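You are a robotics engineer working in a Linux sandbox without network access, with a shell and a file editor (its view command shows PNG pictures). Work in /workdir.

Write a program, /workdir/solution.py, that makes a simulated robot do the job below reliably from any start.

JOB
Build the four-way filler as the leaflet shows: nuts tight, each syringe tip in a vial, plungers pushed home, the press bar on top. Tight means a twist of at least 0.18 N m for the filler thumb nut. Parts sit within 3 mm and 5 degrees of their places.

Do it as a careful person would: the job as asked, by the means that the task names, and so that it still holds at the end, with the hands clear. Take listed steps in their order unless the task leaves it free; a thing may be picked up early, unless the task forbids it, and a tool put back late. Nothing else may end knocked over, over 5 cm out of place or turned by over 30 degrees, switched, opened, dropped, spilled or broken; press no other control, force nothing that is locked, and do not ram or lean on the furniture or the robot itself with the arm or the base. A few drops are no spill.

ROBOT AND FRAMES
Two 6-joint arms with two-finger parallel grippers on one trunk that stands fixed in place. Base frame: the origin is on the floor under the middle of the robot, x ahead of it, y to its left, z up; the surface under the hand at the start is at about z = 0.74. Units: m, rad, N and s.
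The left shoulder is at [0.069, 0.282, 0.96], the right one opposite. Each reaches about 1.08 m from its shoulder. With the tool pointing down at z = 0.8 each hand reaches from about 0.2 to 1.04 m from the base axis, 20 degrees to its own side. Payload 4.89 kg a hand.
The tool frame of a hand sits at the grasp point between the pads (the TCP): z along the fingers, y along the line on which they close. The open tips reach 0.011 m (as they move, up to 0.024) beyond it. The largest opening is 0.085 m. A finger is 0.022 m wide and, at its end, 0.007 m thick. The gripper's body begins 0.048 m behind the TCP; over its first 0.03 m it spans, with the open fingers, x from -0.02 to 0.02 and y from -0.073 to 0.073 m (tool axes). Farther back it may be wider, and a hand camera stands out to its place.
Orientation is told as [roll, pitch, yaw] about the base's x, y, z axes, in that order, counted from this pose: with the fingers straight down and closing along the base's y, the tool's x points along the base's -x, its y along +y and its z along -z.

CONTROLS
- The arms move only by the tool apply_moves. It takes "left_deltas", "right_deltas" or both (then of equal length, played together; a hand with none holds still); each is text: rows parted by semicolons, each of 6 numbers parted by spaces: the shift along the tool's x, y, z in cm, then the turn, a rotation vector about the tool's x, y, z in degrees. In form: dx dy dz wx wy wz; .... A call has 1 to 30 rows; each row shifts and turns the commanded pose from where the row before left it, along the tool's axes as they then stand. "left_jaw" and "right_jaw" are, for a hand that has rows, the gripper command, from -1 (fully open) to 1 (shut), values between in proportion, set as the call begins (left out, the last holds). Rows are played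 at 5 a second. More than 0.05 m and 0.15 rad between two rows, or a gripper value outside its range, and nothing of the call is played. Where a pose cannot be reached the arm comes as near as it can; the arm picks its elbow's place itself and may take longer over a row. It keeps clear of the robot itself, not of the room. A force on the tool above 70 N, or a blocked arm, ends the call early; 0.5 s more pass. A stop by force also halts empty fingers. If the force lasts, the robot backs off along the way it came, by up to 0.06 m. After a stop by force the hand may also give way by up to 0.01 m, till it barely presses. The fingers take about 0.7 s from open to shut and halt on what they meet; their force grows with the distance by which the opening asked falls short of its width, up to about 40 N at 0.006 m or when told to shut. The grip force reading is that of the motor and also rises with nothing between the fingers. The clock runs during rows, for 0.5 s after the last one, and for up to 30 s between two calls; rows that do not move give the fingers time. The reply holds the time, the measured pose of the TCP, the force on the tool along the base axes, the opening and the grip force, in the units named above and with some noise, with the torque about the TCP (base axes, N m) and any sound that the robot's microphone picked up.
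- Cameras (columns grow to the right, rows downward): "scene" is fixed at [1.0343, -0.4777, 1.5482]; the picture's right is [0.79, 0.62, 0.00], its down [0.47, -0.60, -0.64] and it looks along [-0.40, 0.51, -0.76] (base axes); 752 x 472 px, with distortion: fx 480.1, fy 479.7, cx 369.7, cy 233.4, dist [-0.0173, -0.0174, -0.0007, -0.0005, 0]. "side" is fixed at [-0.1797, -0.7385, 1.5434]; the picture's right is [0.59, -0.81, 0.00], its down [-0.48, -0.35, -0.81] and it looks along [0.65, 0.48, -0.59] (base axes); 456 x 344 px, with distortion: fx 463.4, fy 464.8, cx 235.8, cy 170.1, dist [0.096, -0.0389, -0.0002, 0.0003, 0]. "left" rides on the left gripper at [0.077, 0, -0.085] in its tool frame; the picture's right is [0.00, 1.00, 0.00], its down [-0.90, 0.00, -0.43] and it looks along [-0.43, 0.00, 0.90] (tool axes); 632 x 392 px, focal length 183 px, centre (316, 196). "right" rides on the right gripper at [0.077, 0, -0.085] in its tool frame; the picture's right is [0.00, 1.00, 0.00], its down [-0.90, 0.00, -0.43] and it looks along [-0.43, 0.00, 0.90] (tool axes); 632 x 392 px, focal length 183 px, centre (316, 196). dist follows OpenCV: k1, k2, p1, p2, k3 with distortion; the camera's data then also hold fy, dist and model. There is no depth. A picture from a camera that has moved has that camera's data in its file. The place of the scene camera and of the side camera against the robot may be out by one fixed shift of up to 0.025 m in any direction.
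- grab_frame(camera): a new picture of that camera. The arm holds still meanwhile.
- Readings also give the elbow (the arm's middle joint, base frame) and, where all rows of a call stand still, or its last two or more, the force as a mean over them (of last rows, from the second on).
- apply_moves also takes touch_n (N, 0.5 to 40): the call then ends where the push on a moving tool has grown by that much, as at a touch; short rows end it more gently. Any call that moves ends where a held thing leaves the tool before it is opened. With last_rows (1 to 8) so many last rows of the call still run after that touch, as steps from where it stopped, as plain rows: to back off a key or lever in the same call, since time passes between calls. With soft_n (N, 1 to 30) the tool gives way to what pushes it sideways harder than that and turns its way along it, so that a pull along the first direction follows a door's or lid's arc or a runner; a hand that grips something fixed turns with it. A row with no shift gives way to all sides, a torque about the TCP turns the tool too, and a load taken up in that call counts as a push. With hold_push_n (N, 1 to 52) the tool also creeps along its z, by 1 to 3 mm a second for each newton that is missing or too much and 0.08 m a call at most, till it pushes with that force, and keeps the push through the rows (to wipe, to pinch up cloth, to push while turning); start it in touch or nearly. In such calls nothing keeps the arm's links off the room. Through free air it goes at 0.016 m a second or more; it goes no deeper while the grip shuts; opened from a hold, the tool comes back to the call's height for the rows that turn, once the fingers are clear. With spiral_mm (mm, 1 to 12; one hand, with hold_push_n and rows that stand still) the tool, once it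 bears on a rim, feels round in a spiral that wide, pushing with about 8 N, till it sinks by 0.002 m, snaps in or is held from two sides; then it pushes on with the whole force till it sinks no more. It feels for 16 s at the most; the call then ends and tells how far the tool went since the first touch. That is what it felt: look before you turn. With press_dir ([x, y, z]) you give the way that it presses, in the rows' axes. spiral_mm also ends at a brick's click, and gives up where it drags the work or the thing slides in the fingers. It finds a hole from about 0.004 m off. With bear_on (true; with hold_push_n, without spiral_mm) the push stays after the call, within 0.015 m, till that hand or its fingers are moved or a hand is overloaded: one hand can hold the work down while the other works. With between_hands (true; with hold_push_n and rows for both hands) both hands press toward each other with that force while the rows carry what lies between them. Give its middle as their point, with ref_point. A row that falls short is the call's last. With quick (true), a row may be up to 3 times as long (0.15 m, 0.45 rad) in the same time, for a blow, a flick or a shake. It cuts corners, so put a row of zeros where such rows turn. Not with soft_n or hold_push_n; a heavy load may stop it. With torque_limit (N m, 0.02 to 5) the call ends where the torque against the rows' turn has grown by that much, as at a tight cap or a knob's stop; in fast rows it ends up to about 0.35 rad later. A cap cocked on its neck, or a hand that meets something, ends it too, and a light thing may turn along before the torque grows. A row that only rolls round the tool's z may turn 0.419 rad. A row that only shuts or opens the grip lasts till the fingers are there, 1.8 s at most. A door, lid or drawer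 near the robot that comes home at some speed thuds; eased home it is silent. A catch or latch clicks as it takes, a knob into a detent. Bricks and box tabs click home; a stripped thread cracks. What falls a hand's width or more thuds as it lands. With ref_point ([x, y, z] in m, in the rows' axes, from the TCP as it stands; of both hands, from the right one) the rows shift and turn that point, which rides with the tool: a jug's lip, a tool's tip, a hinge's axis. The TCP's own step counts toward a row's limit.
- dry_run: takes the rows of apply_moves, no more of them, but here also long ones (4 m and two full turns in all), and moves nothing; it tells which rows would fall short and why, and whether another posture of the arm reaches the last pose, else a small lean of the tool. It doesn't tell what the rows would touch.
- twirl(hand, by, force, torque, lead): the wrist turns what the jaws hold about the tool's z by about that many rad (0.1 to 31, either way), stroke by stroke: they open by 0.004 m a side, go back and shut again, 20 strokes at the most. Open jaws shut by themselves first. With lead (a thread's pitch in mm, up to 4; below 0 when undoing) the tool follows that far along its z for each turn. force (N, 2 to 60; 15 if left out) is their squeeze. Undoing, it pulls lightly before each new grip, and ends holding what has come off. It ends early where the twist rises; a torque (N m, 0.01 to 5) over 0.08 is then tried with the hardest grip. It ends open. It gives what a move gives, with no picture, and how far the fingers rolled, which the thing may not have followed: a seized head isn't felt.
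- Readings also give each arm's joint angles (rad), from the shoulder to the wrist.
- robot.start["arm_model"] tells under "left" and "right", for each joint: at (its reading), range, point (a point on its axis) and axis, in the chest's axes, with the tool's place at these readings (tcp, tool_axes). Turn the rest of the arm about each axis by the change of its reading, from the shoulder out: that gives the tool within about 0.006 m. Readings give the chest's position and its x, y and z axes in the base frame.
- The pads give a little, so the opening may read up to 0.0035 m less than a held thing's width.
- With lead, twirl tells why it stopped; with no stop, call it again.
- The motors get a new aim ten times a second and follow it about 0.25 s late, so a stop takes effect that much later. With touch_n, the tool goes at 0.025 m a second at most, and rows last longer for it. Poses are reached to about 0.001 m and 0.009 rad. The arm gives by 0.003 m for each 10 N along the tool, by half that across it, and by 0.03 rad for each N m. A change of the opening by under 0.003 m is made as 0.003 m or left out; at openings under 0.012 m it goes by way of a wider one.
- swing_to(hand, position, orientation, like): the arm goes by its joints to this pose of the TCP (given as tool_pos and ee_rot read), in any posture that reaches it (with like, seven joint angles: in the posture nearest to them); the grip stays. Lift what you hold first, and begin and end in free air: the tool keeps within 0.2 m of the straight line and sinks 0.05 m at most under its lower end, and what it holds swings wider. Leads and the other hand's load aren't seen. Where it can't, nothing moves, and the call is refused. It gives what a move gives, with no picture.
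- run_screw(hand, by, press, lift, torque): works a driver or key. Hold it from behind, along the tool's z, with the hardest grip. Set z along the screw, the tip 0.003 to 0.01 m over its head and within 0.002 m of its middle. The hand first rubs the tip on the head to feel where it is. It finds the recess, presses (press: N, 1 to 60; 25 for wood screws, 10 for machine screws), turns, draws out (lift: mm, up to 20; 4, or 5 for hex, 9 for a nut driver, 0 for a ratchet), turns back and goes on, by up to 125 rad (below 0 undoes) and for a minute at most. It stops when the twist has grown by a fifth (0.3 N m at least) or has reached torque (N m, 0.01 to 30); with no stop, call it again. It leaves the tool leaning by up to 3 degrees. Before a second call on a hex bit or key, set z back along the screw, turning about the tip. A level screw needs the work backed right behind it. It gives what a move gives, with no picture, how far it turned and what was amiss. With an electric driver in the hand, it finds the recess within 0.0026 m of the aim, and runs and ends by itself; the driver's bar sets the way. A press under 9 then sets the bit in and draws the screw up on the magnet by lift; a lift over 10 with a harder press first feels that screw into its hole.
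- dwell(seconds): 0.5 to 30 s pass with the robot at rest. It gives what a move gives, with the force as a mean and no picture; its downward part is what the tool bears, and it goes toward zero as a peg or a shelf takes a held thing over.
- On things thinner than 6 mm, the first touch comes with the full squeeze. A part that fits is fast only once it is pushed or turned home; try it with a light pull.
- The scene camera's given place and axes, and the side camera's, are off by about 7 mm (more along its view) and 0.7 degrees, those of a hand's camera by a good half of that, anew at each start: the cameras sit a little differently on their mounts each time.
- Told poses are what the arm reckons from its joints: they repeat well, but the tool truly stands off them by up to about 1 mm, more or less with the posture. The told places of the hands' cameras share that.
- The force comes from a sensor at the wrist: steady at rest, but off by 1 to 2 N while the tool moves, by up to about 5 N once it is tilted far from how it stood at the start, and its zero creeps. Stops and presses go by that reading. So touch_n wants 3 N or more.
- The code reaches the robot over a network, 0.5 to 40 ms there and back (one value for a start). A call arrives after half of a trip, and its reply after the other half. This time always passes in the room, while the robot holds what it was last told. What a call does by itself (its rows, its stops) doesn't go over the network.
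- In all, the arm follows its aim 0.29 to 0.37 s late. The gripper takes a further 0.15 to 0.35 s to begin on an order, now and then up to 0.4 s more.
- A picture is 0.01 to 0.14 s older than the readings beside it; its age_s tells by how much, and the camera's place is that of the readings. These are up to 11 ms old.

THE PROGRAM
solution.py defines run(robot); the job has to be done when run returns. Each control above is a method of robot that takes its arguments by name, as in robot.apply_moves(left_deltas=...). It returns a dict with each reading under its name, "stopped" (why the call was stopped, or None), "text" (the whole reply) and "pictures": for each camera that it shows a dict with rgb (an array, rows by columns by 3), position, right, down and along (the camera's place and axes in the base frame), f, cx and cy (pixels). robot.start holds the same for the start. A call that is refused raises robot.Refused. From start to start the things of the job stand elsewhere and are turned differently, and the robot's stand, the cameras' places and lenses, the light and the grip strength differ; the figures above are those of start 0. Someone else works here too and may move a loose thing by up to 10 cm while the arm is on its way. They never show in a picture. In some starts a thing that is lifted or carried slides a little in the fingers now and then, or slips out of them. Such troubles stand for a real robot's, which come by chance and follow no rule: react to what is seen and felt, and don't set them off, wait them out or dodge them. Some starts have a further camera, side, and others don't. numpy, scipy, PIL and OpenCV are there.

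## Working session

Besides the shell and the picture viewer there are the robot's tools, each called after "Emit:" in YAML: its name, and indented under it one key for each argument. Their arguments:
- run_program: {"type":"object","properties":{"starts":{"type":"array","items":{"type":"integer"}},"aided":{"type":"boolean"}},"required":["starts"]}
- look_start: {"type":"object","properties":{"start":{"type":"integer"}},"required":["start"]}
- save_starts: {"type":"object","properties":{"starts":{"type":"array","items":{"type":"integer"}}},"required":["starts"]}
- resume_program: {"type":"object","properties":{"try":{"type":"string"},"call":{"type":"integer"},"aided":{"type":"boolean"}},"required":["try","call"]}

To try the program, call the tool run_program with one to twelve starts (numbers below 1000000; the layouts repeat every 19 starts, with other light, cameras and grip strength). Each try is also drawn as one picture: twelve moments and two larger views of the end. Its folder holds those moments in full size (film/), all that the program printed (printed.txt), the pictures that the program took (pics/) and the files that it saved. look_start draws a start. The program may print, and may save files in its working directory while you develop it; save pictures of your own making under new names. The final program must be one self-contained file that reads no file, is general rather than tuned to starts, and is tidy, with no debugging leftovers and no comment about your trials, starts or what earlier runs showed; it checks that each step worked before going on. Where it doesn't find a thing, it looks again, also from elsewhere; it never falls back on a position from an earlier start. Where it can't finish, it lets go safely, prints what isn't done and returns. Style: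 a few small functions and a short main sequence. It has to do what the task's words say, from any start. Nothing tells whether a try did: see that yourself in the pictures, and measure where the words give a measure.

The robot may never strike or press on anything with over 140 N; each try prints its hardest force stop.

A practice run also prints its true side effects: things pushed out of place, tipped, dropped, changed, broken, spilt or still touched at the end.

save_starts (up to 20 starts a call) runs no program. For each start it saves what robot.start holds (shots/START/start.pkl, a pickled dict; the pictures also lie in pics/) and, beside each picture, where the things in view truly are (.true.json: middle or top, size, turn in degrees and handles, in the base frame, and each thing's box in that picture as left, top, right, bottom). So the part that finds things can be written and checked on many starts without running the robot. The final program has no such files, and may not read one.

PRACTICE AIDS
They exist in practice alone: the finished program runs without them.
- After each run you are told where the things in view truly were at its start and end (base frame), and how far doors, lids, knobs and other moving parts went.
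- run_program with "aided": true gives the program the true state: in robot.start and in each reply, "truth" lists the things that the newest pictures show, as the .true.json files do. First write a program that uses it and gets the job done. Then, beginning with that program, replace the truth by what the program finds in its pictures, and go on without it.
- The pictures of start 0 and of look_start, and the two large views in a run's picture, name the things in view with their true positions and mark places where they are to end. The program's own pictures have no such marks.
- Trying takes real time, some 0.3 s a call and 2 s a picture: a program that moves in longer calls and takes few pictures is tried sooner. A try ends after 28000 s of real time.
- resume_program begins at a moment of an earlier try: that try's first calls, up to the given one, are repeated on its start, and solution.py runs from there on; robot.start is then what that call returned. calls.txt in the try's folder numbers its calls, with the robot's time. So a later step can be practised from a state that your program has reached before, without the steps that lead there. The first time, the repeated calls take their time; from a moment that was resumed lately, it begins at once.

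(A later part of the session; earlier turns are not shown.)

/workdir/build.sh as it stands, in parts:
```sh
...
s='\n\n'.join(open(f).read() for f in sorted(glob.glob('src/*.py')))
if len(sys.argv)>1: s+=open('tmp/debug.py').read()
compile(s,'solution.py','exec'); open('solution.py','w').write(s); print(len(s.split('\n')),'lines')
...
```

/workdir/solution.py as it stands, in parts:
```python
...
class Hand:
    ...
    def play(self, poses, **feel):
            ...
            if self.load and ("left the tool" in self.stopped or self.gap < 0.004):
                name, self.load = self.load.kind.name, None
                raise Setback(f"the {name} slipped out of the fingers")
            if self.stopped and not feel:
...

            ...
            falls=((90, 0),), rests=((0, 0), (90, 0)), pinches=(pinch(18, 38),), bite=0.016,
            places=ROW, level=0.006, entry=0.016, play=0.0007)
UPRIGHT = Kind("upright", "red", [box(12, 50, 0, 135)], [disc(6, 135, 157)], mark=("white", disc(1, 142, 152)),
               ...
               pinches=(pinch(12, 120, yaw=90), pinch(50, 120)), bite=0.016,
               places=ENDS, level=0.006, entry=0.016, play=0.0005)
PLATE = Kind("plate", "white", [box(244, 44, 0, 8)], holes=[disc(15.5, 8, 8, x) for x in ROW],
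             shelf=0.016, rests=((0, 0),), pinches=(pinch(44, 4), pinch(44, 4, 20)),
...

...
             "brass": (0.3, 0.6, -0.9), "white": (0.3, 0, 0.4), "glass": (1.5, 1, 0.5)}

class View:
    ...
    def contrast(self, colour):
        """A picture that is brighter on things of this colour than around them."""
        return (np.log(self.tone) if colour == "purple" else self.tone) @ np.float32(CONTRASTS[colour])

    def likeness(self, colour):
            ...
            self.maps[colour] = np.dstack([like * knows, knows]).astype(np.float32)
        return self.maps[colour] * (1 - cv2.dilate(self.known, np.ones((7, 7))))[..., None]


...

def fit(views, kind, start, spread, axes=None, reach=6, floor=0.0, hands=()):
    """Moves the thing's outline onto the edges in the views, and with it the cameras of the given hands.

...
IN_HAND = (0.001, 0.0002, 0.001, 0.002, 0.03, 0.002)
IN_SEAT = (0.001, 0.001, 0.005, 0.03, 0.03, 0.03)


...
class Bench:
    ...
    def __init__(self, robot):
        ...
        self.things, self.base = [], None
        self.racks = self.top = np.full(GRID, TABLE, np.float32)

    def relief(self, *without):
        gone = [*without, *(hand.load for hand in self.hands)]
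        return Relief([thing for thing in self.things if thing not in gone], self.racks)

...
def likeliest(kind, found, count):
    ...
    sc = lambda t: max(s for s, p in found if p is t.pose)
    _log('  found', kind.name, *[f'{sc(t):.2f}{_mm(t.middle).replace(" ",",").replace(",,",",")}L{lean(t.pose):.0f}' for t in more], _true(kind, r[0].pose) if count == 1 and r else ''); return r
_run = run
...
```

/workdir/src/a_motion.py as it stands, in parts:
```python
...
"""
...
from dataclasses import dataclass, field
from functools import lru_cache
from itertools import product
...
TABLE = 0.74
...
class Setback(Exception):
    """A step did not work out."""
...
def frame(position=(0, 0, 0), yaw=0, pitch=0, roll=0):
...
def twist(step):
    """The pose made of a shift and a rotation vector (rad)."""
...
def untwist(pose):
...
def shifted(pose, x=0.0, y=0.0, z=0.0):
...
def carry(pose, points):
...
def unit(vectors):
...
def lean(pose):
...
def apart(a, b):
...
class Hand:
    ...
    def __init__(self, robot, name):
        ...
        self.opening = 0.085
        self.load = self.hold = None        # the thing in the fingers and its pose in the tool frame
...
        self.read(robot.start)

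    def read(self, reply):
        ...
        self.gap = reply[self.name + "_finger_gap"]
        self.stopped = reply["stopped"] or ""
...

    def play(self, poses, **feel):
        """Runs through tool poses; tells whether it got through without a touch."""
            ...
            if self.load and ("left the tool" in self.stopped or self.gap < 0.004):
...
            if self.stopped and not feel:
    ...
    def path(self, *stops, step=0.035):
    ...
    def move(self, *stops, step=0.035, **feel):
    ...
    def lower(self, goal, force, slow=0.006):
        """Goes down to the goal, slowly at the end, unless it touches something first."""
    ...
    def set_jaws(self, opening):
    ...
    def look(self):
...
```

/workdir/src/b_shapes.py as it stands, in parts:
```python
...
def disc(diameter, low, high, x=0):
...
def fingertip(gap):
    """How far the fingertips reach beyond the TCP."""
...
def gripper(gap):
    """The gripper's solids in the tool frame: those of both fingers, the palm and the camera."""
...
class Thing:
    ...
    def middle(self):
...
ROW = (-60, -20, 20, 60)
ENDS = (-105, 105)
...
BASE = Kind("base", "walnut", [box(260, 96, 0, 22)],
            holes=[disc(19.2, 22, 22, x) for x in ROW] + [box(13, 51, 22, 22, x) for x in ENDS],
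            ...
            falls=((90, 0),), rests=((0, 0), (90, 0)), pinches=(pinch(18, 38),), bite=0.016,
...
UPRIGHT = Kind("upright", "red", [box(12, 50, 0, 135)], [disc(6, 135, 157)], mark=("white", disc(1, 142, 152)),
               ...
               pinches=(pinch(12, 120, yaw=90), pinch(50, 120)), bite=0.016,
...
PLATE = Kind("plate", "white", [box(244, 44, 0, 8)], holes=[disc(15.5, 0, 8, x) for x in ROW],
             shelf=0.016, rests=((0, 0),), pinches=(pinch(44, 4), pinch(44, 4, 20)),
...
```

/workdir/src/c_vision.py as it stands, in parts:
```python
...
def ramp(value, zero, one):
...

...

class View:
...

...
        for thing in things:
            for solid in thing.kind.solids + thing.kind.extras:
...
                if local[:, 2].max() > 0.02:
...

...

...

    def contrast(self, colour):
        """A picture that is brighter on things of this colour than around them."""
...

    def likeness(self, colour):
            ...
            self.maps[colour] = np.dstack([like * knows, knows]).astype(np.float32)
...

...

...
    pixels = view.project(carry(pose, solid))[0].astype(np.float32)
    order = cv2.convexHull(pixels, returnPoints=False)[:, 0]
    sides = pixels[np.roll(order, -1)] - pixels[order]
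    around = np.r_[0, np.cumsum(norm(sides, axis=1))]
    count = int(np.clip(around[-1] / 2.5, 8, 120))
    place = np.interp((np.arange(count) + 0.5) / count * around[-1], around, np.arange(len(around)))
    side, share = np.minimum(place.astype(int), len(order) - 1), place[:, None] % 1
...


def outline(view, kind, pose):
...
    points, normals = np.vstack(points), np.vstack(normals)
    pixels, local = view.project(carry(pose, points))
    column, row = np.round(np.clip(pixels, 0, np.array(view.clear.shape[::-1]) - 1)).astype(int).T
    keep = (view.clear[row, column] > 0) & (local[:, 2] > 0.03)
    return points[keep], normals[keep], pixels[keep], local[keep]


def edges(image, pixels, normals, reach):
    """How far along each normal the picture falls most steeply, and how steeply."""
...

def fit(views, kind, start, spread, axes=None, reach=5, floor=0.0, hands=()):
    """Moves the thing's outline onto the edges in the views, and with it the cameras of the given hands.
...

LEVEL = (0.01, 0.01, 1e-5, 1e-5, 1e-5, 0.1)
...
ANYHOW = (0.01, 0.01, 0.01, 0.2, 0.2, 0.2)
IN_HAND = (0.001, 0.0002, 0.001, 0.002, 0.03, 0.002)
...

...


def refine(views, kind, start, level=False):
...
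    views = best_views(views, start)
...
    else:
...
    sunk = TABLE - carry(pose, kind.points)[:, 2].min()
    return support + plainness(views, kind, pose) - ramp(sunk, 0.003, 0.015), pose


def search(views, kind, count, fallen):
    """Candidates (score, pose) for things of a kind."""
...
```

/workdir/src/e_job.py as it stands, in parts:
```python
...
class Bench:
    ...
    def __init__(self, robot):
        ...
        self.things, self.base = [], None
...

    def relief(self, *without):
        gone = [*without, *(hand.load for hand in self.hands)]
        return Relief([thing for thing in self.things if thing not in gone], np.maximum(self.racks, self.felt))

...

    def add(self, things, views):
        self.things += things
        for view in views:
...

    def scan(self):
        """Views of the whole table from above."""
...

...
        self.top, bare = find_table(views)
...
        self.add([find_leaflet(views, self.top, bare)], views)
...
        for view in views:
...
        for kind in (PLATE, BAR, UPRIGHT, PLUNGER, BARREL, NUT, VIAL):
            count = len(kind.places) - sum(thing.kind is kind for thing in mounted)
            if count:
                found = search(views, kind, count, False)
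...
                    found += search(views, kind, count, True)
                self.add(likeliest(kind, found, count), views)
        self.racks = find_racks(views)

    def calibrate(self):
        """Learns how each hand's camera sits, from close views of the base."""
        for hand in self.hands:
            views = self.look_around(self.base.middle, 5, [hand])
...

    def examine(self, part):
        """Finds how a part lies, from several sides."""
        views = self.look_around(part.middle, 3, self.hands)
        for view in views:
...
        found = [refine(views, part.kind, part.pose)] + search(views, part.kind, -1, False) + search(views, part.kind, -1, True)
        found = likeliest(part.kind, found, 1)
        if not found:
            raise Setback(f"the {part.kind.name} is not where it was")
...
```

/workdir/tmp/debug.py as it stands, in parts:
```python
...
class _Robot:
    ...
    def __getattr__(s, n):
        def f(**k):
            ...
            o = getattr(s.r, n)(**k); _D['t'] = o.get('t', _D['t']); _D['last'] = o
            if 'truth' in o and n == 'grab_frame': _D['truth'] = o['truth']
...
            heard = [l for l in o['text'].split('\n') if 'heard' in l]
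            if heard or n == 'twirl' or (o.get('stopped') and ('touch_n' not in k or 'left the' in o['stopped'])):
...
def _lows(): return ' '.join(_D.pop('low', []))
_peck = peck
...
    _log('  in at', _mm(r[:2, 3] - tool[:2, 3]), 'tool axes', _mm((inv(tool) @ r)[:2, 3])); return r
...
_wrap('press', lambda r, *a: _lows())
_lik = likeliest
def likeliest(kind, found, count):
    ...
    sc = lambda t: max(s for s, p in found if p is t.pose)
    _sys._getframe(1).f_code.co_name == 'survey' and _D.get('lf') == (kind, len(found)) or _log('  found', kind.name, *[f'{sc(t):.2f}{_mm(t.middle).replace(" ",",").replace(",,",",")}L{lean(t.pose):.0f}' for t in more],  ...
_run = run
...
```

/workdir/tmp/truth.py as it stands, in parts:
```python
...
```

```bash
cd /workdir
python3 - <<'E'
s=open('src/a_motion.py').read()
s=s.replace("from dataclasses import dataclass, field\n","from contextlib import suppress\nfrom dataclasses import dataclass, field\n")
s=s.replace('''        self.load = self.hold = None        # the thing in the fingers and its pose in the tool frame
''','''        self.load = self.hold = None        # the thing in the fingers and its pose in the tool frame
        self.snapped = False
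''')
s=s.replace('''        self.stopped = reply["stopped"] or ""
''','''        self.stopped = reply["stopped"] or ""
        self.snapped |= "heard: snap" in reply["text"]
''')
s=s.replace('''                name, self.load = self.load.kind.name, None
                raise Setback(f"the {name} slipped out of the fingers")''','''                part, self.load = self.load, None
                part.pose = shifted(self.pose @ self.hold, z=TABLE - (self.pose @ self.hold)[2, 3])
                raise Setback(f"the {part.kind.name} slipped out of the fingers")''')
open('src/a_motion.py','w').write(s)

s=open('src/b_shapes.py').read()
s=s.replace("holes=[disc(15.5, 8, 8, x) for x in ROW]","holes=[disc(15.5, 0, 8, x) for x in ROW]")
s=s.replace("places=ROW, level=0.006, entry=0.016, play=0.0007)","places=ROW, level=0.006, entry=0.016, play=0.0008)")
s=s.replace("places=ENDS, level=0.006, entry=0.016, play=0.0005)","places=ENDS, level=0.006, entry=0.016, play=0.0006)")
open('src/b_shapes.py','w').write(s)

s=open('src/c_vision.py').read()
s=s.replace('''CONTRASTS = {"walnut": (1, 0, -1), "red": (1, -1.5, 0.5), "green": (-1, 2, -1), "purple": (1, -2.15, 1),
             "brass": (0.3, 0.6, -0.9), "white": (0.3, 0, 0.4), "glass": (1.5, 1, 0.5)}''','''CONTRASTS = {"walnut": (1, 0, -1), "red": (1, -1.5, 0.5), "white": (0.3, 0, 0.4), "glass": (1.5, 1, 0.5)}
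HUES = {"green": (-1, 2, -1), "purple": (1.5, -3.2, 1.5), "brass": (0, 2, -2)}''')
s=s.replace('''        return (np.log(self.tone) if colour == "purple" else self.tone) @ np.float32(CONTRASTS[colour])''','''        if colour in HUES:
            return 0.7 * np.tanh(np.log(self.tone) @ np.float32(HUES[colour]))
        return self.tone @ np.float32(CONTRASTS[colour])''')
a=s.index("    def cover("); b=s.index("    def contrast(")
s=s[:a]+'''    def mask(self, things):
        """Where things are in the picture."""
        mask = np.zeros_like(self.clear)
        for thing in things:
            for solid in thing.kind.solids + thing.kind.extras:
                pixels, local = self.project(carry(thing.pose, solid))
                if local[:, 2].max() > 0.02:
                    fill(mask, pixels, 1)
        return cv2.dilate(mask, np.ones((7, 7)))

    def cover(self, things):
        """Leaves things that are accounted for out of further searches."""
        self.known |= self.mask(things)

    def hide(self, things):
        """Keeps the outlines of things in front out of further fits."""
        self.clear &= 1 - self.mask(things)

'''+s[b:]
s=s.replace("return self.maps[colour] * (1 - cv2.dilate(self.known, np.ones((7, 7))))[..., None]","return self.maps[colour] * (1 - self.known)[..., None]")
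a=s.index("def outline("); b=s.index("def edges(")
s=s[:a]+'''def rim(view, pose, solid):
    """Points along the outline of a convex solid in a view, their outward normals, and the outline's sides."""
    pixels = view.project(carry(pose, solid))[0].astype(np.float32)
    order = cv2.convexHull(pixels, returnPoints=False)[:, 0]
    sides = pixels[np.roll(order, -1)] - pixels[order]
    around = np.r_[0, np.cumsum(norm(sides, axis=1))]
    count = int(np.clip(around[-1] / 2.5, 8, 120))
    place = np.interp((np.arange(count) + 0.5) / count * around[-1], around, np.arange(len(around)))
    side, share = np.minimum(place.astype(int), len(order) - 1), place[:, None] % 1
    outward = unit(sides[:, ::-1] * (1, -1))
    points = solid[order[side]] * (1 - share) + solid[np.roll(order, -1)[side]] * share
    return points, outward[side], (outward, (pixels[order] * outward).sum(1))


def outline(view, kind, pose):
    """Points of a thing on its outline in a view: in its frame, their outward normals, pixels and camera frame."""
    rims = [rim(view, pose, solid) for solid in kind.solids]
    points, normals = [], []
    for some, outward, own in rims:
        pixels = view.project(carry(pose, some))[0]
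        keep = np.ones(len(some), bool)
        for _, _, sides in rims:
            keep &= ((pixels @ sides[0].T - sides[1]).max(1) > 0.5) | (sides is own)
        points.append(some[keep])
        normals.append(outward[keep])
    for hole in kind.holes * int((inv(pose) @ view.camera)[2, 3] > 0.03):
        low, high = np.split(hole, 2)
        some, outward, _ = rim(view, pose, high)
        far_end, mouth = view.project(carry(pose, np.array([low.mean(0), high.mean(0)])))[0]
        sheer = outward @ (far_end - mouth) > -1e-6
        points.append(some[sheer])
        normals.append(-outward[sheer])
    points, normals = np.vstack(points), np.vstack(normals)
    pixels, local = view.project(carry(pose, points))
    column, row = np.round(np.clip(pixels, 0, np.array(view.clear.shape[::-1]) - 1)).astype(int).T
    keep = (view.clear[row, column] > 0) & (local[:, 2] > 0.03)
    return points[keep], normals[keep], pixels[keep], local[keep]


'''+s[b:]
s=s.replace("IN_SEAT = (0.001, 0.001, 0.005, 0.03, 0.03, 0.03)\n","")
s=s.replace("LEVEL = (0.01, 0.01, 1e-5, 1e-5, 1e-5, 0.1)\n","LEVEL = (0.01, 0.01, 1e-5, 1e-5, 1e-5, 0.1)\nFLAT = (0.01, 0.01, 0.01, 1e-5, 1e-5, 0.1)\n")
a=s.index("def refine("); b=s.index("def search(")
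s=s[:a]+'''def squared(pose):
    """The pose turned about the thing's foot till its most upright axis is plumb."""
    axis = pose[:3, abs(pose[2, :3]).argmax()]
    turn = np.cross(axis * np.sign(axis[2]), (0, 0, 1))
    return frame(pose[:3, 3]) @ twist([0, 0, 0, *unit(turn) * np.arcsin(norm(turn))]) @ shifted(pose, *-pose[:3, 3])


def refine(views, kind, start, level=False):
    """Fits a thing that stands in its rack or on the table, or lies anyhow; returns a score and its pose."""
    views = best_views(views, start)
    if level or standing(kind, start):
        pose, support = fit(views, kind, start, LEVEL, floor=(TABLE + 5 * kind.shelf) * standing(kind, start))
    else:
        free = fit(views, kind, start, ANYHOW)
        flat = fit(views, kind, squared(free[0]), FLAT)
        pose, support = flat if flat[1] > free[1] - (0.12 if kind is NUT else 0.04) else free
    sunk = TABLE - carry(pose, kind.points)[:, 2].min()
    return support + plainness(views, kind, pose) - ramp(sunk, 0.003, 0.015), pose


'''+s[b:]
s=s.replace("def fit(views, kind, start, spread, axes=None, reach=6,","def fit(views, kind, start, spread, axes=None, reach=5,")
open('src/c_vision.py','w').write(s)

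s=open('src/e_job.py').read()
a=s.index("    def add("); b=s.index("    def scan(")
s=s[:a]+'''    def add(self, things, views):
        self.things += things
        for view in views:
            view.cover(things)

'''+s[b:]
a=s.index("    def survey(")
s=s[:a]+'''    def survey(self, suspect=None):
        """Finds everything that is not mounted yet; looks closely where a suspect part was last."""
        views = (self.look_around(suspect.middle, 3, self.hands) if suspect else []) + self.scan()
        self.top, bare = find_table(views)
        mounted, self.things = self.mounted, []
        self.add([find_leaflet(views, self.top, bare)], views)
        pose = max(search(views, BASE, 0, False), key=lambda one: one[0])[1]
        if self.base is None:
            self.base = Thing(BASE, fit(views, BASE, pose, LEVEL, reach=6, hands=self.hands)[0])
        self.things += [self.base, *mounted]
        pose = pose @ frame(yaw=180 * (pose[:3, 0] @ self.base.pose[:3, 0] < 0))
        if norm(untwist(inv(pose) @ self.base.pose) * (1, 1, 1, 0, 0, 0.1)) > 0.006:
            self.shift_base(pose)
        self.add([], views)
        for view in views:
            view.cover([self.base, *mounted])
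        for kind in (PLATE, BAR, UPRIGHT, PLUNGER, BARREL, NUT, VIAL):
            count = len(kind.places) - sum(thing.kind is kind for thing in mounted)
            if count:
                found = search(views, kind, count, False)
                if suspect and suspect.kind is kind:
                    found += [refine(views, kind, suspect.pose)] + search(views, kind, count, True)
                elif len(likeliest(kind, found, count)) < count:
                    found += search(views, kind, count, True)
                self.add(likeliest(kind, found, count), views)
        self.racks = find_racks(views)

    def calibrate(self):
        """Learns how each hand's camera sits, from close views of the base."""
        for hand in self.hands:
            views = self.look_around(self.base.middle, 5, [hand])
            self.base.pose, support = fit(views, BASE, self.base.pose, LEVEL, reach=6, hands=[hand])

    def examine(self, part):
        """Finds how a part lies, from several sides."""
        views = self.look_around(part.middle, 3, self.hands)
        for view in views:
            view.cover([thing for thing in self.things if thing is not part])
        found = [refine(views, part.kind, part.pose)] + search(views, part.kind, -1, False) + search(views, part.kind, -1, True)
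        found = likeliest(part.kind, found, 1)
        if not found:
            raise Setback(f"the {part.kind.name} is not where it was")
        part.pose = found[0].pose

    @property
    def mounted(self):
        return [thing for thing in self.things if thing.seat is not None]

    def shift_base(self, pose):
        self.base.pose = pose
        for thing in self.mounted:
            thing.pose = pose @ thing.seat

    def track_base(self, view, load):
        """Follows the filler in a close view, by its plate once that is on."""
        guide = next((thing for thing in self.mounted if thing.kind is PLATE), self.base)
        view.hide([load] + [thing for thing in self.mounted if thing.middle[2] > guide.middle[2] or thing.kind is BARREL])
        pose, support = fit([view], guide.kind, guide.pose, LEVEL, reach=4)
        if support < 0.4:
            raise Setback("the base is not where it was")
        self.shift_base(pose @ inv(guide.pose) @ self.base.pose)


# ------------------------------------------------------------------ handling

LATTICE = sorted((np.array([i + j / 2, j * 0.866]) for i, j in product(range(-5, 6), repeat=2)), key=norm)[:55]
PADS = frame((0, 0, 0.015))


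def pick(bench, part, grip, leeway=0.012):
    """Takes hold of a part, after a last look at it."""
    hand = grip.hand
    hand.opening = grip.width + leeway
    bench.go(hand, grip.start @ grip.tool)
    score, pose = refine([hand.look()], part.kind, grip.start, level=True)
    if score < 0.5 or apart(pose, grip.start) > 0.012:
        raise Setback(f"the {part.kind.name} is not where it was")
    part.pose, tool = pose, pose @ grip.tool
    hand.move(shifted(tool, z=hand.aim[2, 3] - tool[2, 3]))
    hand.lower(tool, 5, slow=0.003)
    if hand.pose[2, 3] > tool[2, 3] + 0.003:
        for finger in gripper(hand.gap)[:2]:
            corners = carry(hand.pose, finger)
            fill(bench.felt, cells(corners), corners[:, 2].min() + 0.005)
        raise Setback(f"the fingers met something over the {part.kind.name}")
    hand.set_jaws(0)
    if not -0.004 < hand.gap - grip.width < 0.0025:
        hand.set_jaws(grip.width + leeway)
        raise Setback(f"the fingers did not close on the {part.kind.name}")
    askew = untwist(inv(hand.pose @ PADS) @ tool @ PADS) * (1, 0, 1, 0, 1, 0)
    hand.load, hand.hold = part, PADS @ twist(askew) @ inv(grip.tool @ PADS)


def release(bench, hand, leeways=(0.03, 0.016)):
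    """Opens the fingers as wide as there is room for."""
    near = widened(bench.relief().all, 0.002)
    roomy = [more for more in leeways if depth(near, carry(hand.pose, hand_skin(round(1000 * (hand.gap + more))))) < 0]
    part, hand.load = hand.load, None
    part.pose = hand.pose @ hand.hold
    hand.set_jaws(hand.gap + max(roomy, default=0.008 if leeways else 0.005))


def see_load(hand, view):
    """Finds whether the part has shifted in the fingers."""
    kind, start = hand.load.kind, hand.pose @ hand.hold
    pose, support = fit([view], kind, start, IN_HAND, hand.pose @ PADS)
    if kind is PLUNGER or norm(Thing(kind, pose).middle - Thing(kind, start).middle) > 0.002:
        hand.hold = inv(hand.pose) @ pose
    hand.load.pose = hand.pose @ hand.hold


def peck(hand, tool, entry, play):
    """Feels for a seat around the tool pose in which the part would be home; returns the true one."""
    for offset in LATTICE:
        rim_ = shifted(tool, *offset * play, entry)
        over = max(rim_[2, 3] + 0.003, hand.aim[2, 3] + 0.002 * offset.any())
        hand.move(shifted(hand.aim, z=over - hand.aim[2, 3]), shifted(rim_, z=over - rim_[2, 3]))
        hand.lower(shifted(rim_, z=-0.0045), 3, slow=0.008)
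        if hand.pose[2, 3] < rim_[2, 3] - 0.003:
            return shifted(rim_, z=-entry)
    raise Setback(f"the {hand.load.kind.name} did not go into its seat")


def insert(bench, part, grip, seat):
    """Carries the part over its seat, feels it in and lets go."""
    hand, kind, goal = grip.hand, part.kind, inv(bench.base.pose) @ grip.goal
    bench.go(hand, grip.goal @ inv(hand.hold))
    view = hand.look()
    see_load(hand, view)
    if kind is not PLATE:
        bench.track_base(view, part)
    tool = peck(hand, bench.base.pose @ goal @ inv(hand.hold), kind.entry, kind.play)
    if hand.lower(shifted(tool, z=grip.short or -0.004), 6, slow=0.008) and not grip.short:
        raise Setback(f"there is no seat under the {kind.name}")
    release(bench, hand)
    part.pose = bench.base.pose @ seat


def set_down(bench, hand, pose):
    """Puts what the hand holds on the table or into a rack."""
    kind = hand.load.kind
    bench.go(hand, pose @ inv(hand.hold))
    see_load(hand, hand.look())
    tool = pose @ inv(hand.hold)
    if standing(kind, pose) and pose[2, 3] > TABLE + 0.003:
        tool = peck(hand, tool, 0.026, 0.001)
    hand.lower(shifted(tool, z=-0.004), 3, slow=0.008)
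    release(bench, hand)


def let_go(bench, origin):
    """Puts back what a hand still holds."""
    for hand in bench.hands:
        with suppress(Setback):
            if hand.load:
                set_down(bench, hand, origin)
        if hand.load:
            release(bench, hand)


def press(hand, part):
    """Feels with the shut fingertips that a part is home, and pushes it there if it is not."""
    kind = part.kind
    top = part.pose[:3, 3] + (0, 0, kind.points[:, 2].max())
    tip = np.array([np.clip(-0.07 * hand.aim[2, 0], -0.011, 0.011), 0, fingertip(0)])
    tool = shifted(hand.aim, *(top - carry(hand.aim, tip[None])[0]))
    hand.snapped = False
    hand.move(shifted(hand.aim, z=tool[2, 3] + 0.016 - hand.aim[2, 3]))
    hand.set_jaws(0)
    if hand.gap > 0.003:
        hand.set_jaws(hand.gap + 0.01)
        part.pose = shifted(part.pose, z=0.016)
        raise Setback(f"the {kind.name} stands high over its seat")
    hand.move(shifted(tool, z=0.016))
    missed = hand.lower(shifted(tool, z=-0.004), 4, slow=0.009)
    for force in (20, 35, 50) if kind is PLUNGER else (8, 15):
        if missed or (hand.snapped if kind is PLUNGER else hand.pose[2, 3] < tool[2, 3] + 0.0015):
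            break
        hand.play([hand.aim] * 8, hold_push_n=force, press_dir=list(-hand.aim[2, :3]))
    proud = hand.pose[2, 3] - tool[2, 3]
    hand.move(shifted(hand.pose, z=0.02))
    hand.aim = hand.pose
    if missed or not -0.003 < proud < 0.002:
        part.pose = shifted(part.pose, z=max(proud, 0))
        raise Setback(f"the {kind.name} is not in its seat")


def tighten(hand, nut):
    """Runs a nut that sits on its stud down the thread till it is tight."""
    hand.set_jaws(0.036)
    hand.move(shifted(hand.aim, *(nut.pose[:2, 3] - hand.aim[:2, 3])))
    for _ in range(6):
        hand.read(hand.robot.twirl(hand=hand.name, by=31, force=15, torque=0.25, lead=1.0))
        hand.opening = hand.gap
        if "twist" in hand.stopped:
            nut.pose = shifted(nut.pose, z=-0.006)
            return
    raise Setback("the nut did not get tight")


def drag_base(bench):
    """Draws the base nearer where the arms could not turn the nuts on it."""
    for _ in range(6):
        if shortfall(bench.base.pose) < 0.003:
            return
        grip = plan_drag(bench.relief(bench.base), bench.top, bench.hands, bench.base.pose)
        hand = grip.hand
        pick(bench, bench.base, grip, leeway=0.005)
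        hand.move(shifted(hand.aim, z=0.0005))
        hand.move(grip.goal @ inv(hand.hold), step=0.008)
        hand.play([hand.aim] * 4, soft_n=1)
        release(bench, hand, ())
        views = bench.look_around(bench.base.middle, 2, [hand])
        bench.base.pose = max(search(views, BASE, -1, False), key=lambda one: one[0])[1]


def mount(bench, kind, place):
    """Brings one part of a kind into its seat, with new attempts after a setback."""
    seat = frame((place / 1000, 0, kind.level))
    for _ in range(8):
        loose = [thing for thing in bench.things if thing.kind is kind and thing.seat is None]
        part = min(loose, key=lambda thing: apart(thing.pose, bench.base.pose @ seat), default=None)
        origin = None
        try:
            if part is None:
                raise Setback(f"no {kind.name} is to be seen")
            if not standing(kind, part.pose):
                bench.examine(part)
            grip = plan(bench.relief(part), bench.top, bench.hands, part, bench.base.pose @ seat)
            pick(bench, part, grip)
            origin = part.pose
            if not grip.seated:
                set_down(bench, grip.hand, grip.goal)
                continue
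            insert(bench, part, grip, seat)
            if kind is NUT:
                tighten(grip.hand, part)
            press(grip.hand, part)
            part.seat = inv(bench.base.pose) @ part.pose
            return
        except Setback as setback:
            print(setback)
            let_go(bench, origin)
            bench.survey(part)
    raise Setback(f"the {kind.name} is not mounted")


def run(robot):
    bench = Bench(robot)
    try:
        bench.survey()
        bench.calibrate()
        drag_base(bench)
        for kind in PARTS:
            for place in kind.places:
                mount(bench, kind, place)
    except Setback as setback:
        print("Not done:", setback)
    for hand in bench.hands:
        bench.go(hand, hand.home)
'''
s=s.replace("        self.racks = self.top = np.full(GRID, TABLE, np.float32)\n","        self.top = None                     # map of the table's top\n        self.racks, self.felt = np.full((2, *GRID), TABLE, np.float32)\n")
s=s.replace("if thing not in gone], self.racks)","if thing not in gone], np.maximum(self.racks, self.felt))")
s=s.replace("        self.add([], views)\n","")
open('src/e_job.py','w').write(s)

s=open('tmp/debug.py').read()
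s=s.replace("def fit(views, kind, start, spread, axes=None, reach=6,","def fit(views, kind, start, spread, axes=None, reach=5,")
a=s.index("_peck = peck"); b=s.index("_lik = likeliest")
s=s[:a]+'''_peck = peck
def peck(hand, tool, entry, play):
    _lows(); rec = dict(who='peck', kind=hand.load.kind.name, views=[len(_D['views']) - 1], tool=tool, hold=hand.hold, found=None); _D['fits'].append(rec)
    try: r = _peck(hand, tool, entry, play)
    finally: l = _lows().split(); _log('  peck', len(l), *l[-4:])
    rec['found'] = hand.pose; rec['n'] = len(l)
    _log('  in at', _mm(r[:2, 3] - tool[:2, 3]), 'tool axes', _mm((inv(tool) @ r)[:2, 3])); return r
_wrap('release', before=lambda b, h, *a: f"{_lows()} F{_D['last'].get(h.name+'_ft_force')} M{_D['last'].get(h.name+'_moment')}")
_wrap('press', lambda r, *a: _lows())
'''+s[b:]
s=s.replace("_log('  found', kind.name,","_sys._getframe(1).f_code.co_name == 'survey' and _D.get('lf') == (kind, len(found)) or _log('  found', kind.name,").replace("if count == 1 and r else ''); return r","if count == 1 and r else ''); _D['lf'] = (kind, len(found)); return r")
s=s.replace("            if 'truth' in o and n == 'grab_frame': _D['truth'] = o['truth']\n","            if 'truth' in o and n == 'grab_frame': _D['truth'] = o['truth']\n            if _D['calls'] > 2500: raise RuntimeError('too many calls')\n")
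open('tmp/debug.py','w').write(s)
E
cat > tmp/t7.py <<'E'
import sys; sys.path.insert(0,'tmp')
from data import *
m=lib('a','b','c','d')
runs=[Run(m,d) for d in sorted(glob.glob('runs/024_*'))]
for kind in (m.NUT,m.BAR,m.PLATE,m.PLUNGER):
    for who in ('examine','see_load','pick'):
        E=[]
        for R in runs:
            for f in R.F:
                if f['kind']==kind.name and f['who']==who:
                    vs=[R.view(i,R.V[i]['eye']) for i in f['views']]
                    if who=='examine':
                        s,p=m.refine(vs,kind,f['start'])
                    else: p,s=m.fit(vs,kind,f['start'],f['spread'],f['axes'],f['reach'],f['floor'])
                    e,t=R.true(kind,p,max(f['views']))
                    if t and np.linalg.norm(e)<.01: E.append(f"({np.hypot(*e[:2])*1000:.1f} {e[2]*1000:+.1f} {m.lean(p):.1f}/{t['tilt']} s{s:.2f})")
        print(kind.name,who,*E)
E
python3 tmp/t7.py; ./build.sh debug
```

```text
nut examine (0.2 +1.7 0.0/0 s1.58) (0.4 +0.6 0.0/0 s1.32) (0.1 +0.9 0.0/0 s1.43) (0.4 +0.2 0.0/0 s1.51)
nut see_load (1.5 +0.9 0.7/15 s0.94) (0.7 +1.5 0.3/11 s0.75) (1.3 +2.0 0.8/15 s0.65) (1.1 -1.0 0.7/1 s0.62)
nut pick (0.9 +2.6 17.0/0 s1.00) (0.8 +2.2 11.5/0 s0.91) (2.1 +2.6 14.9/0 s1.00) (0.5 +0.0 0.8/0 s0.97)
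bar examine (0.7 +0.4 0.0/0 s1.55)
bar see_load (0.9 -0.1 0.4/6 s0.82)
bar pick (0.5 -0.2 6.6/0 s0.88)
plate examine (0.4 -0.0 0.0/0 s1.41) (0.8 +0.1 0.0/0 s1.46) (0.3 -0.2 0.0/0 s1.41)
plate see_load (2.2 +0.3 0.4/2 s0.88) (1.3 +0.6 0.2/1 s0.88) (2.4 +0.3 0.1/2 s0.83)
plate pick (0.3 +0.4 2.0/0 s0.69) (0.9 +0.5 1.7/0 s0.71) (0.4 +0.3 1.8/0 s0.72)
plunger examine
plunger see_load (1.0 -0.4 0.4/1 s0.61)
plunger pick (0.4 -0.2 0.0/0 s0.74)
1238 lines
```

```bash
cd /workdir; wc -l src/*; cat > tmp/t6.py <<'E'
import sys; sys.path.insert(0,'tmp')
from data import *
m=lib('a','b','c','d'); ims=[]
H=m.PLATE.holes
for d in ('024_start7','024_start18'):
    R=Run(m,'runs/'+d)
    for f in R.F:
        if f['kind']=='plate' and f['who'] in('pick','see_load'):
            v=R.view(f['views'][0]); m.PLATE.holes=[]
            p,s=m.fit([v],m.PLATE,f['start'],m.FLAT if f['who']=='pick' else f['spread'],f['axes']); m.PLATE.holes=H
            P=p@m.frame((0,0,0))
            im=cv2.resize(v.rgb,None,fx=4,fy=4,interpolation=cv2.INTER_CUBIC)
            ims.append(draw(m,v,m.PLATE,P,im,4)[380:1260,1100:1440])
save('tmp/a.png',grid(ims,4))
E
python3 tmp/t6.py
```

```text
  177 src/a_motion.py
  125 src/b_shapes.py
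  324 src/c_vision.py
  212 src/d_plan.py
  307 src/e_job.py
 1145 total
```

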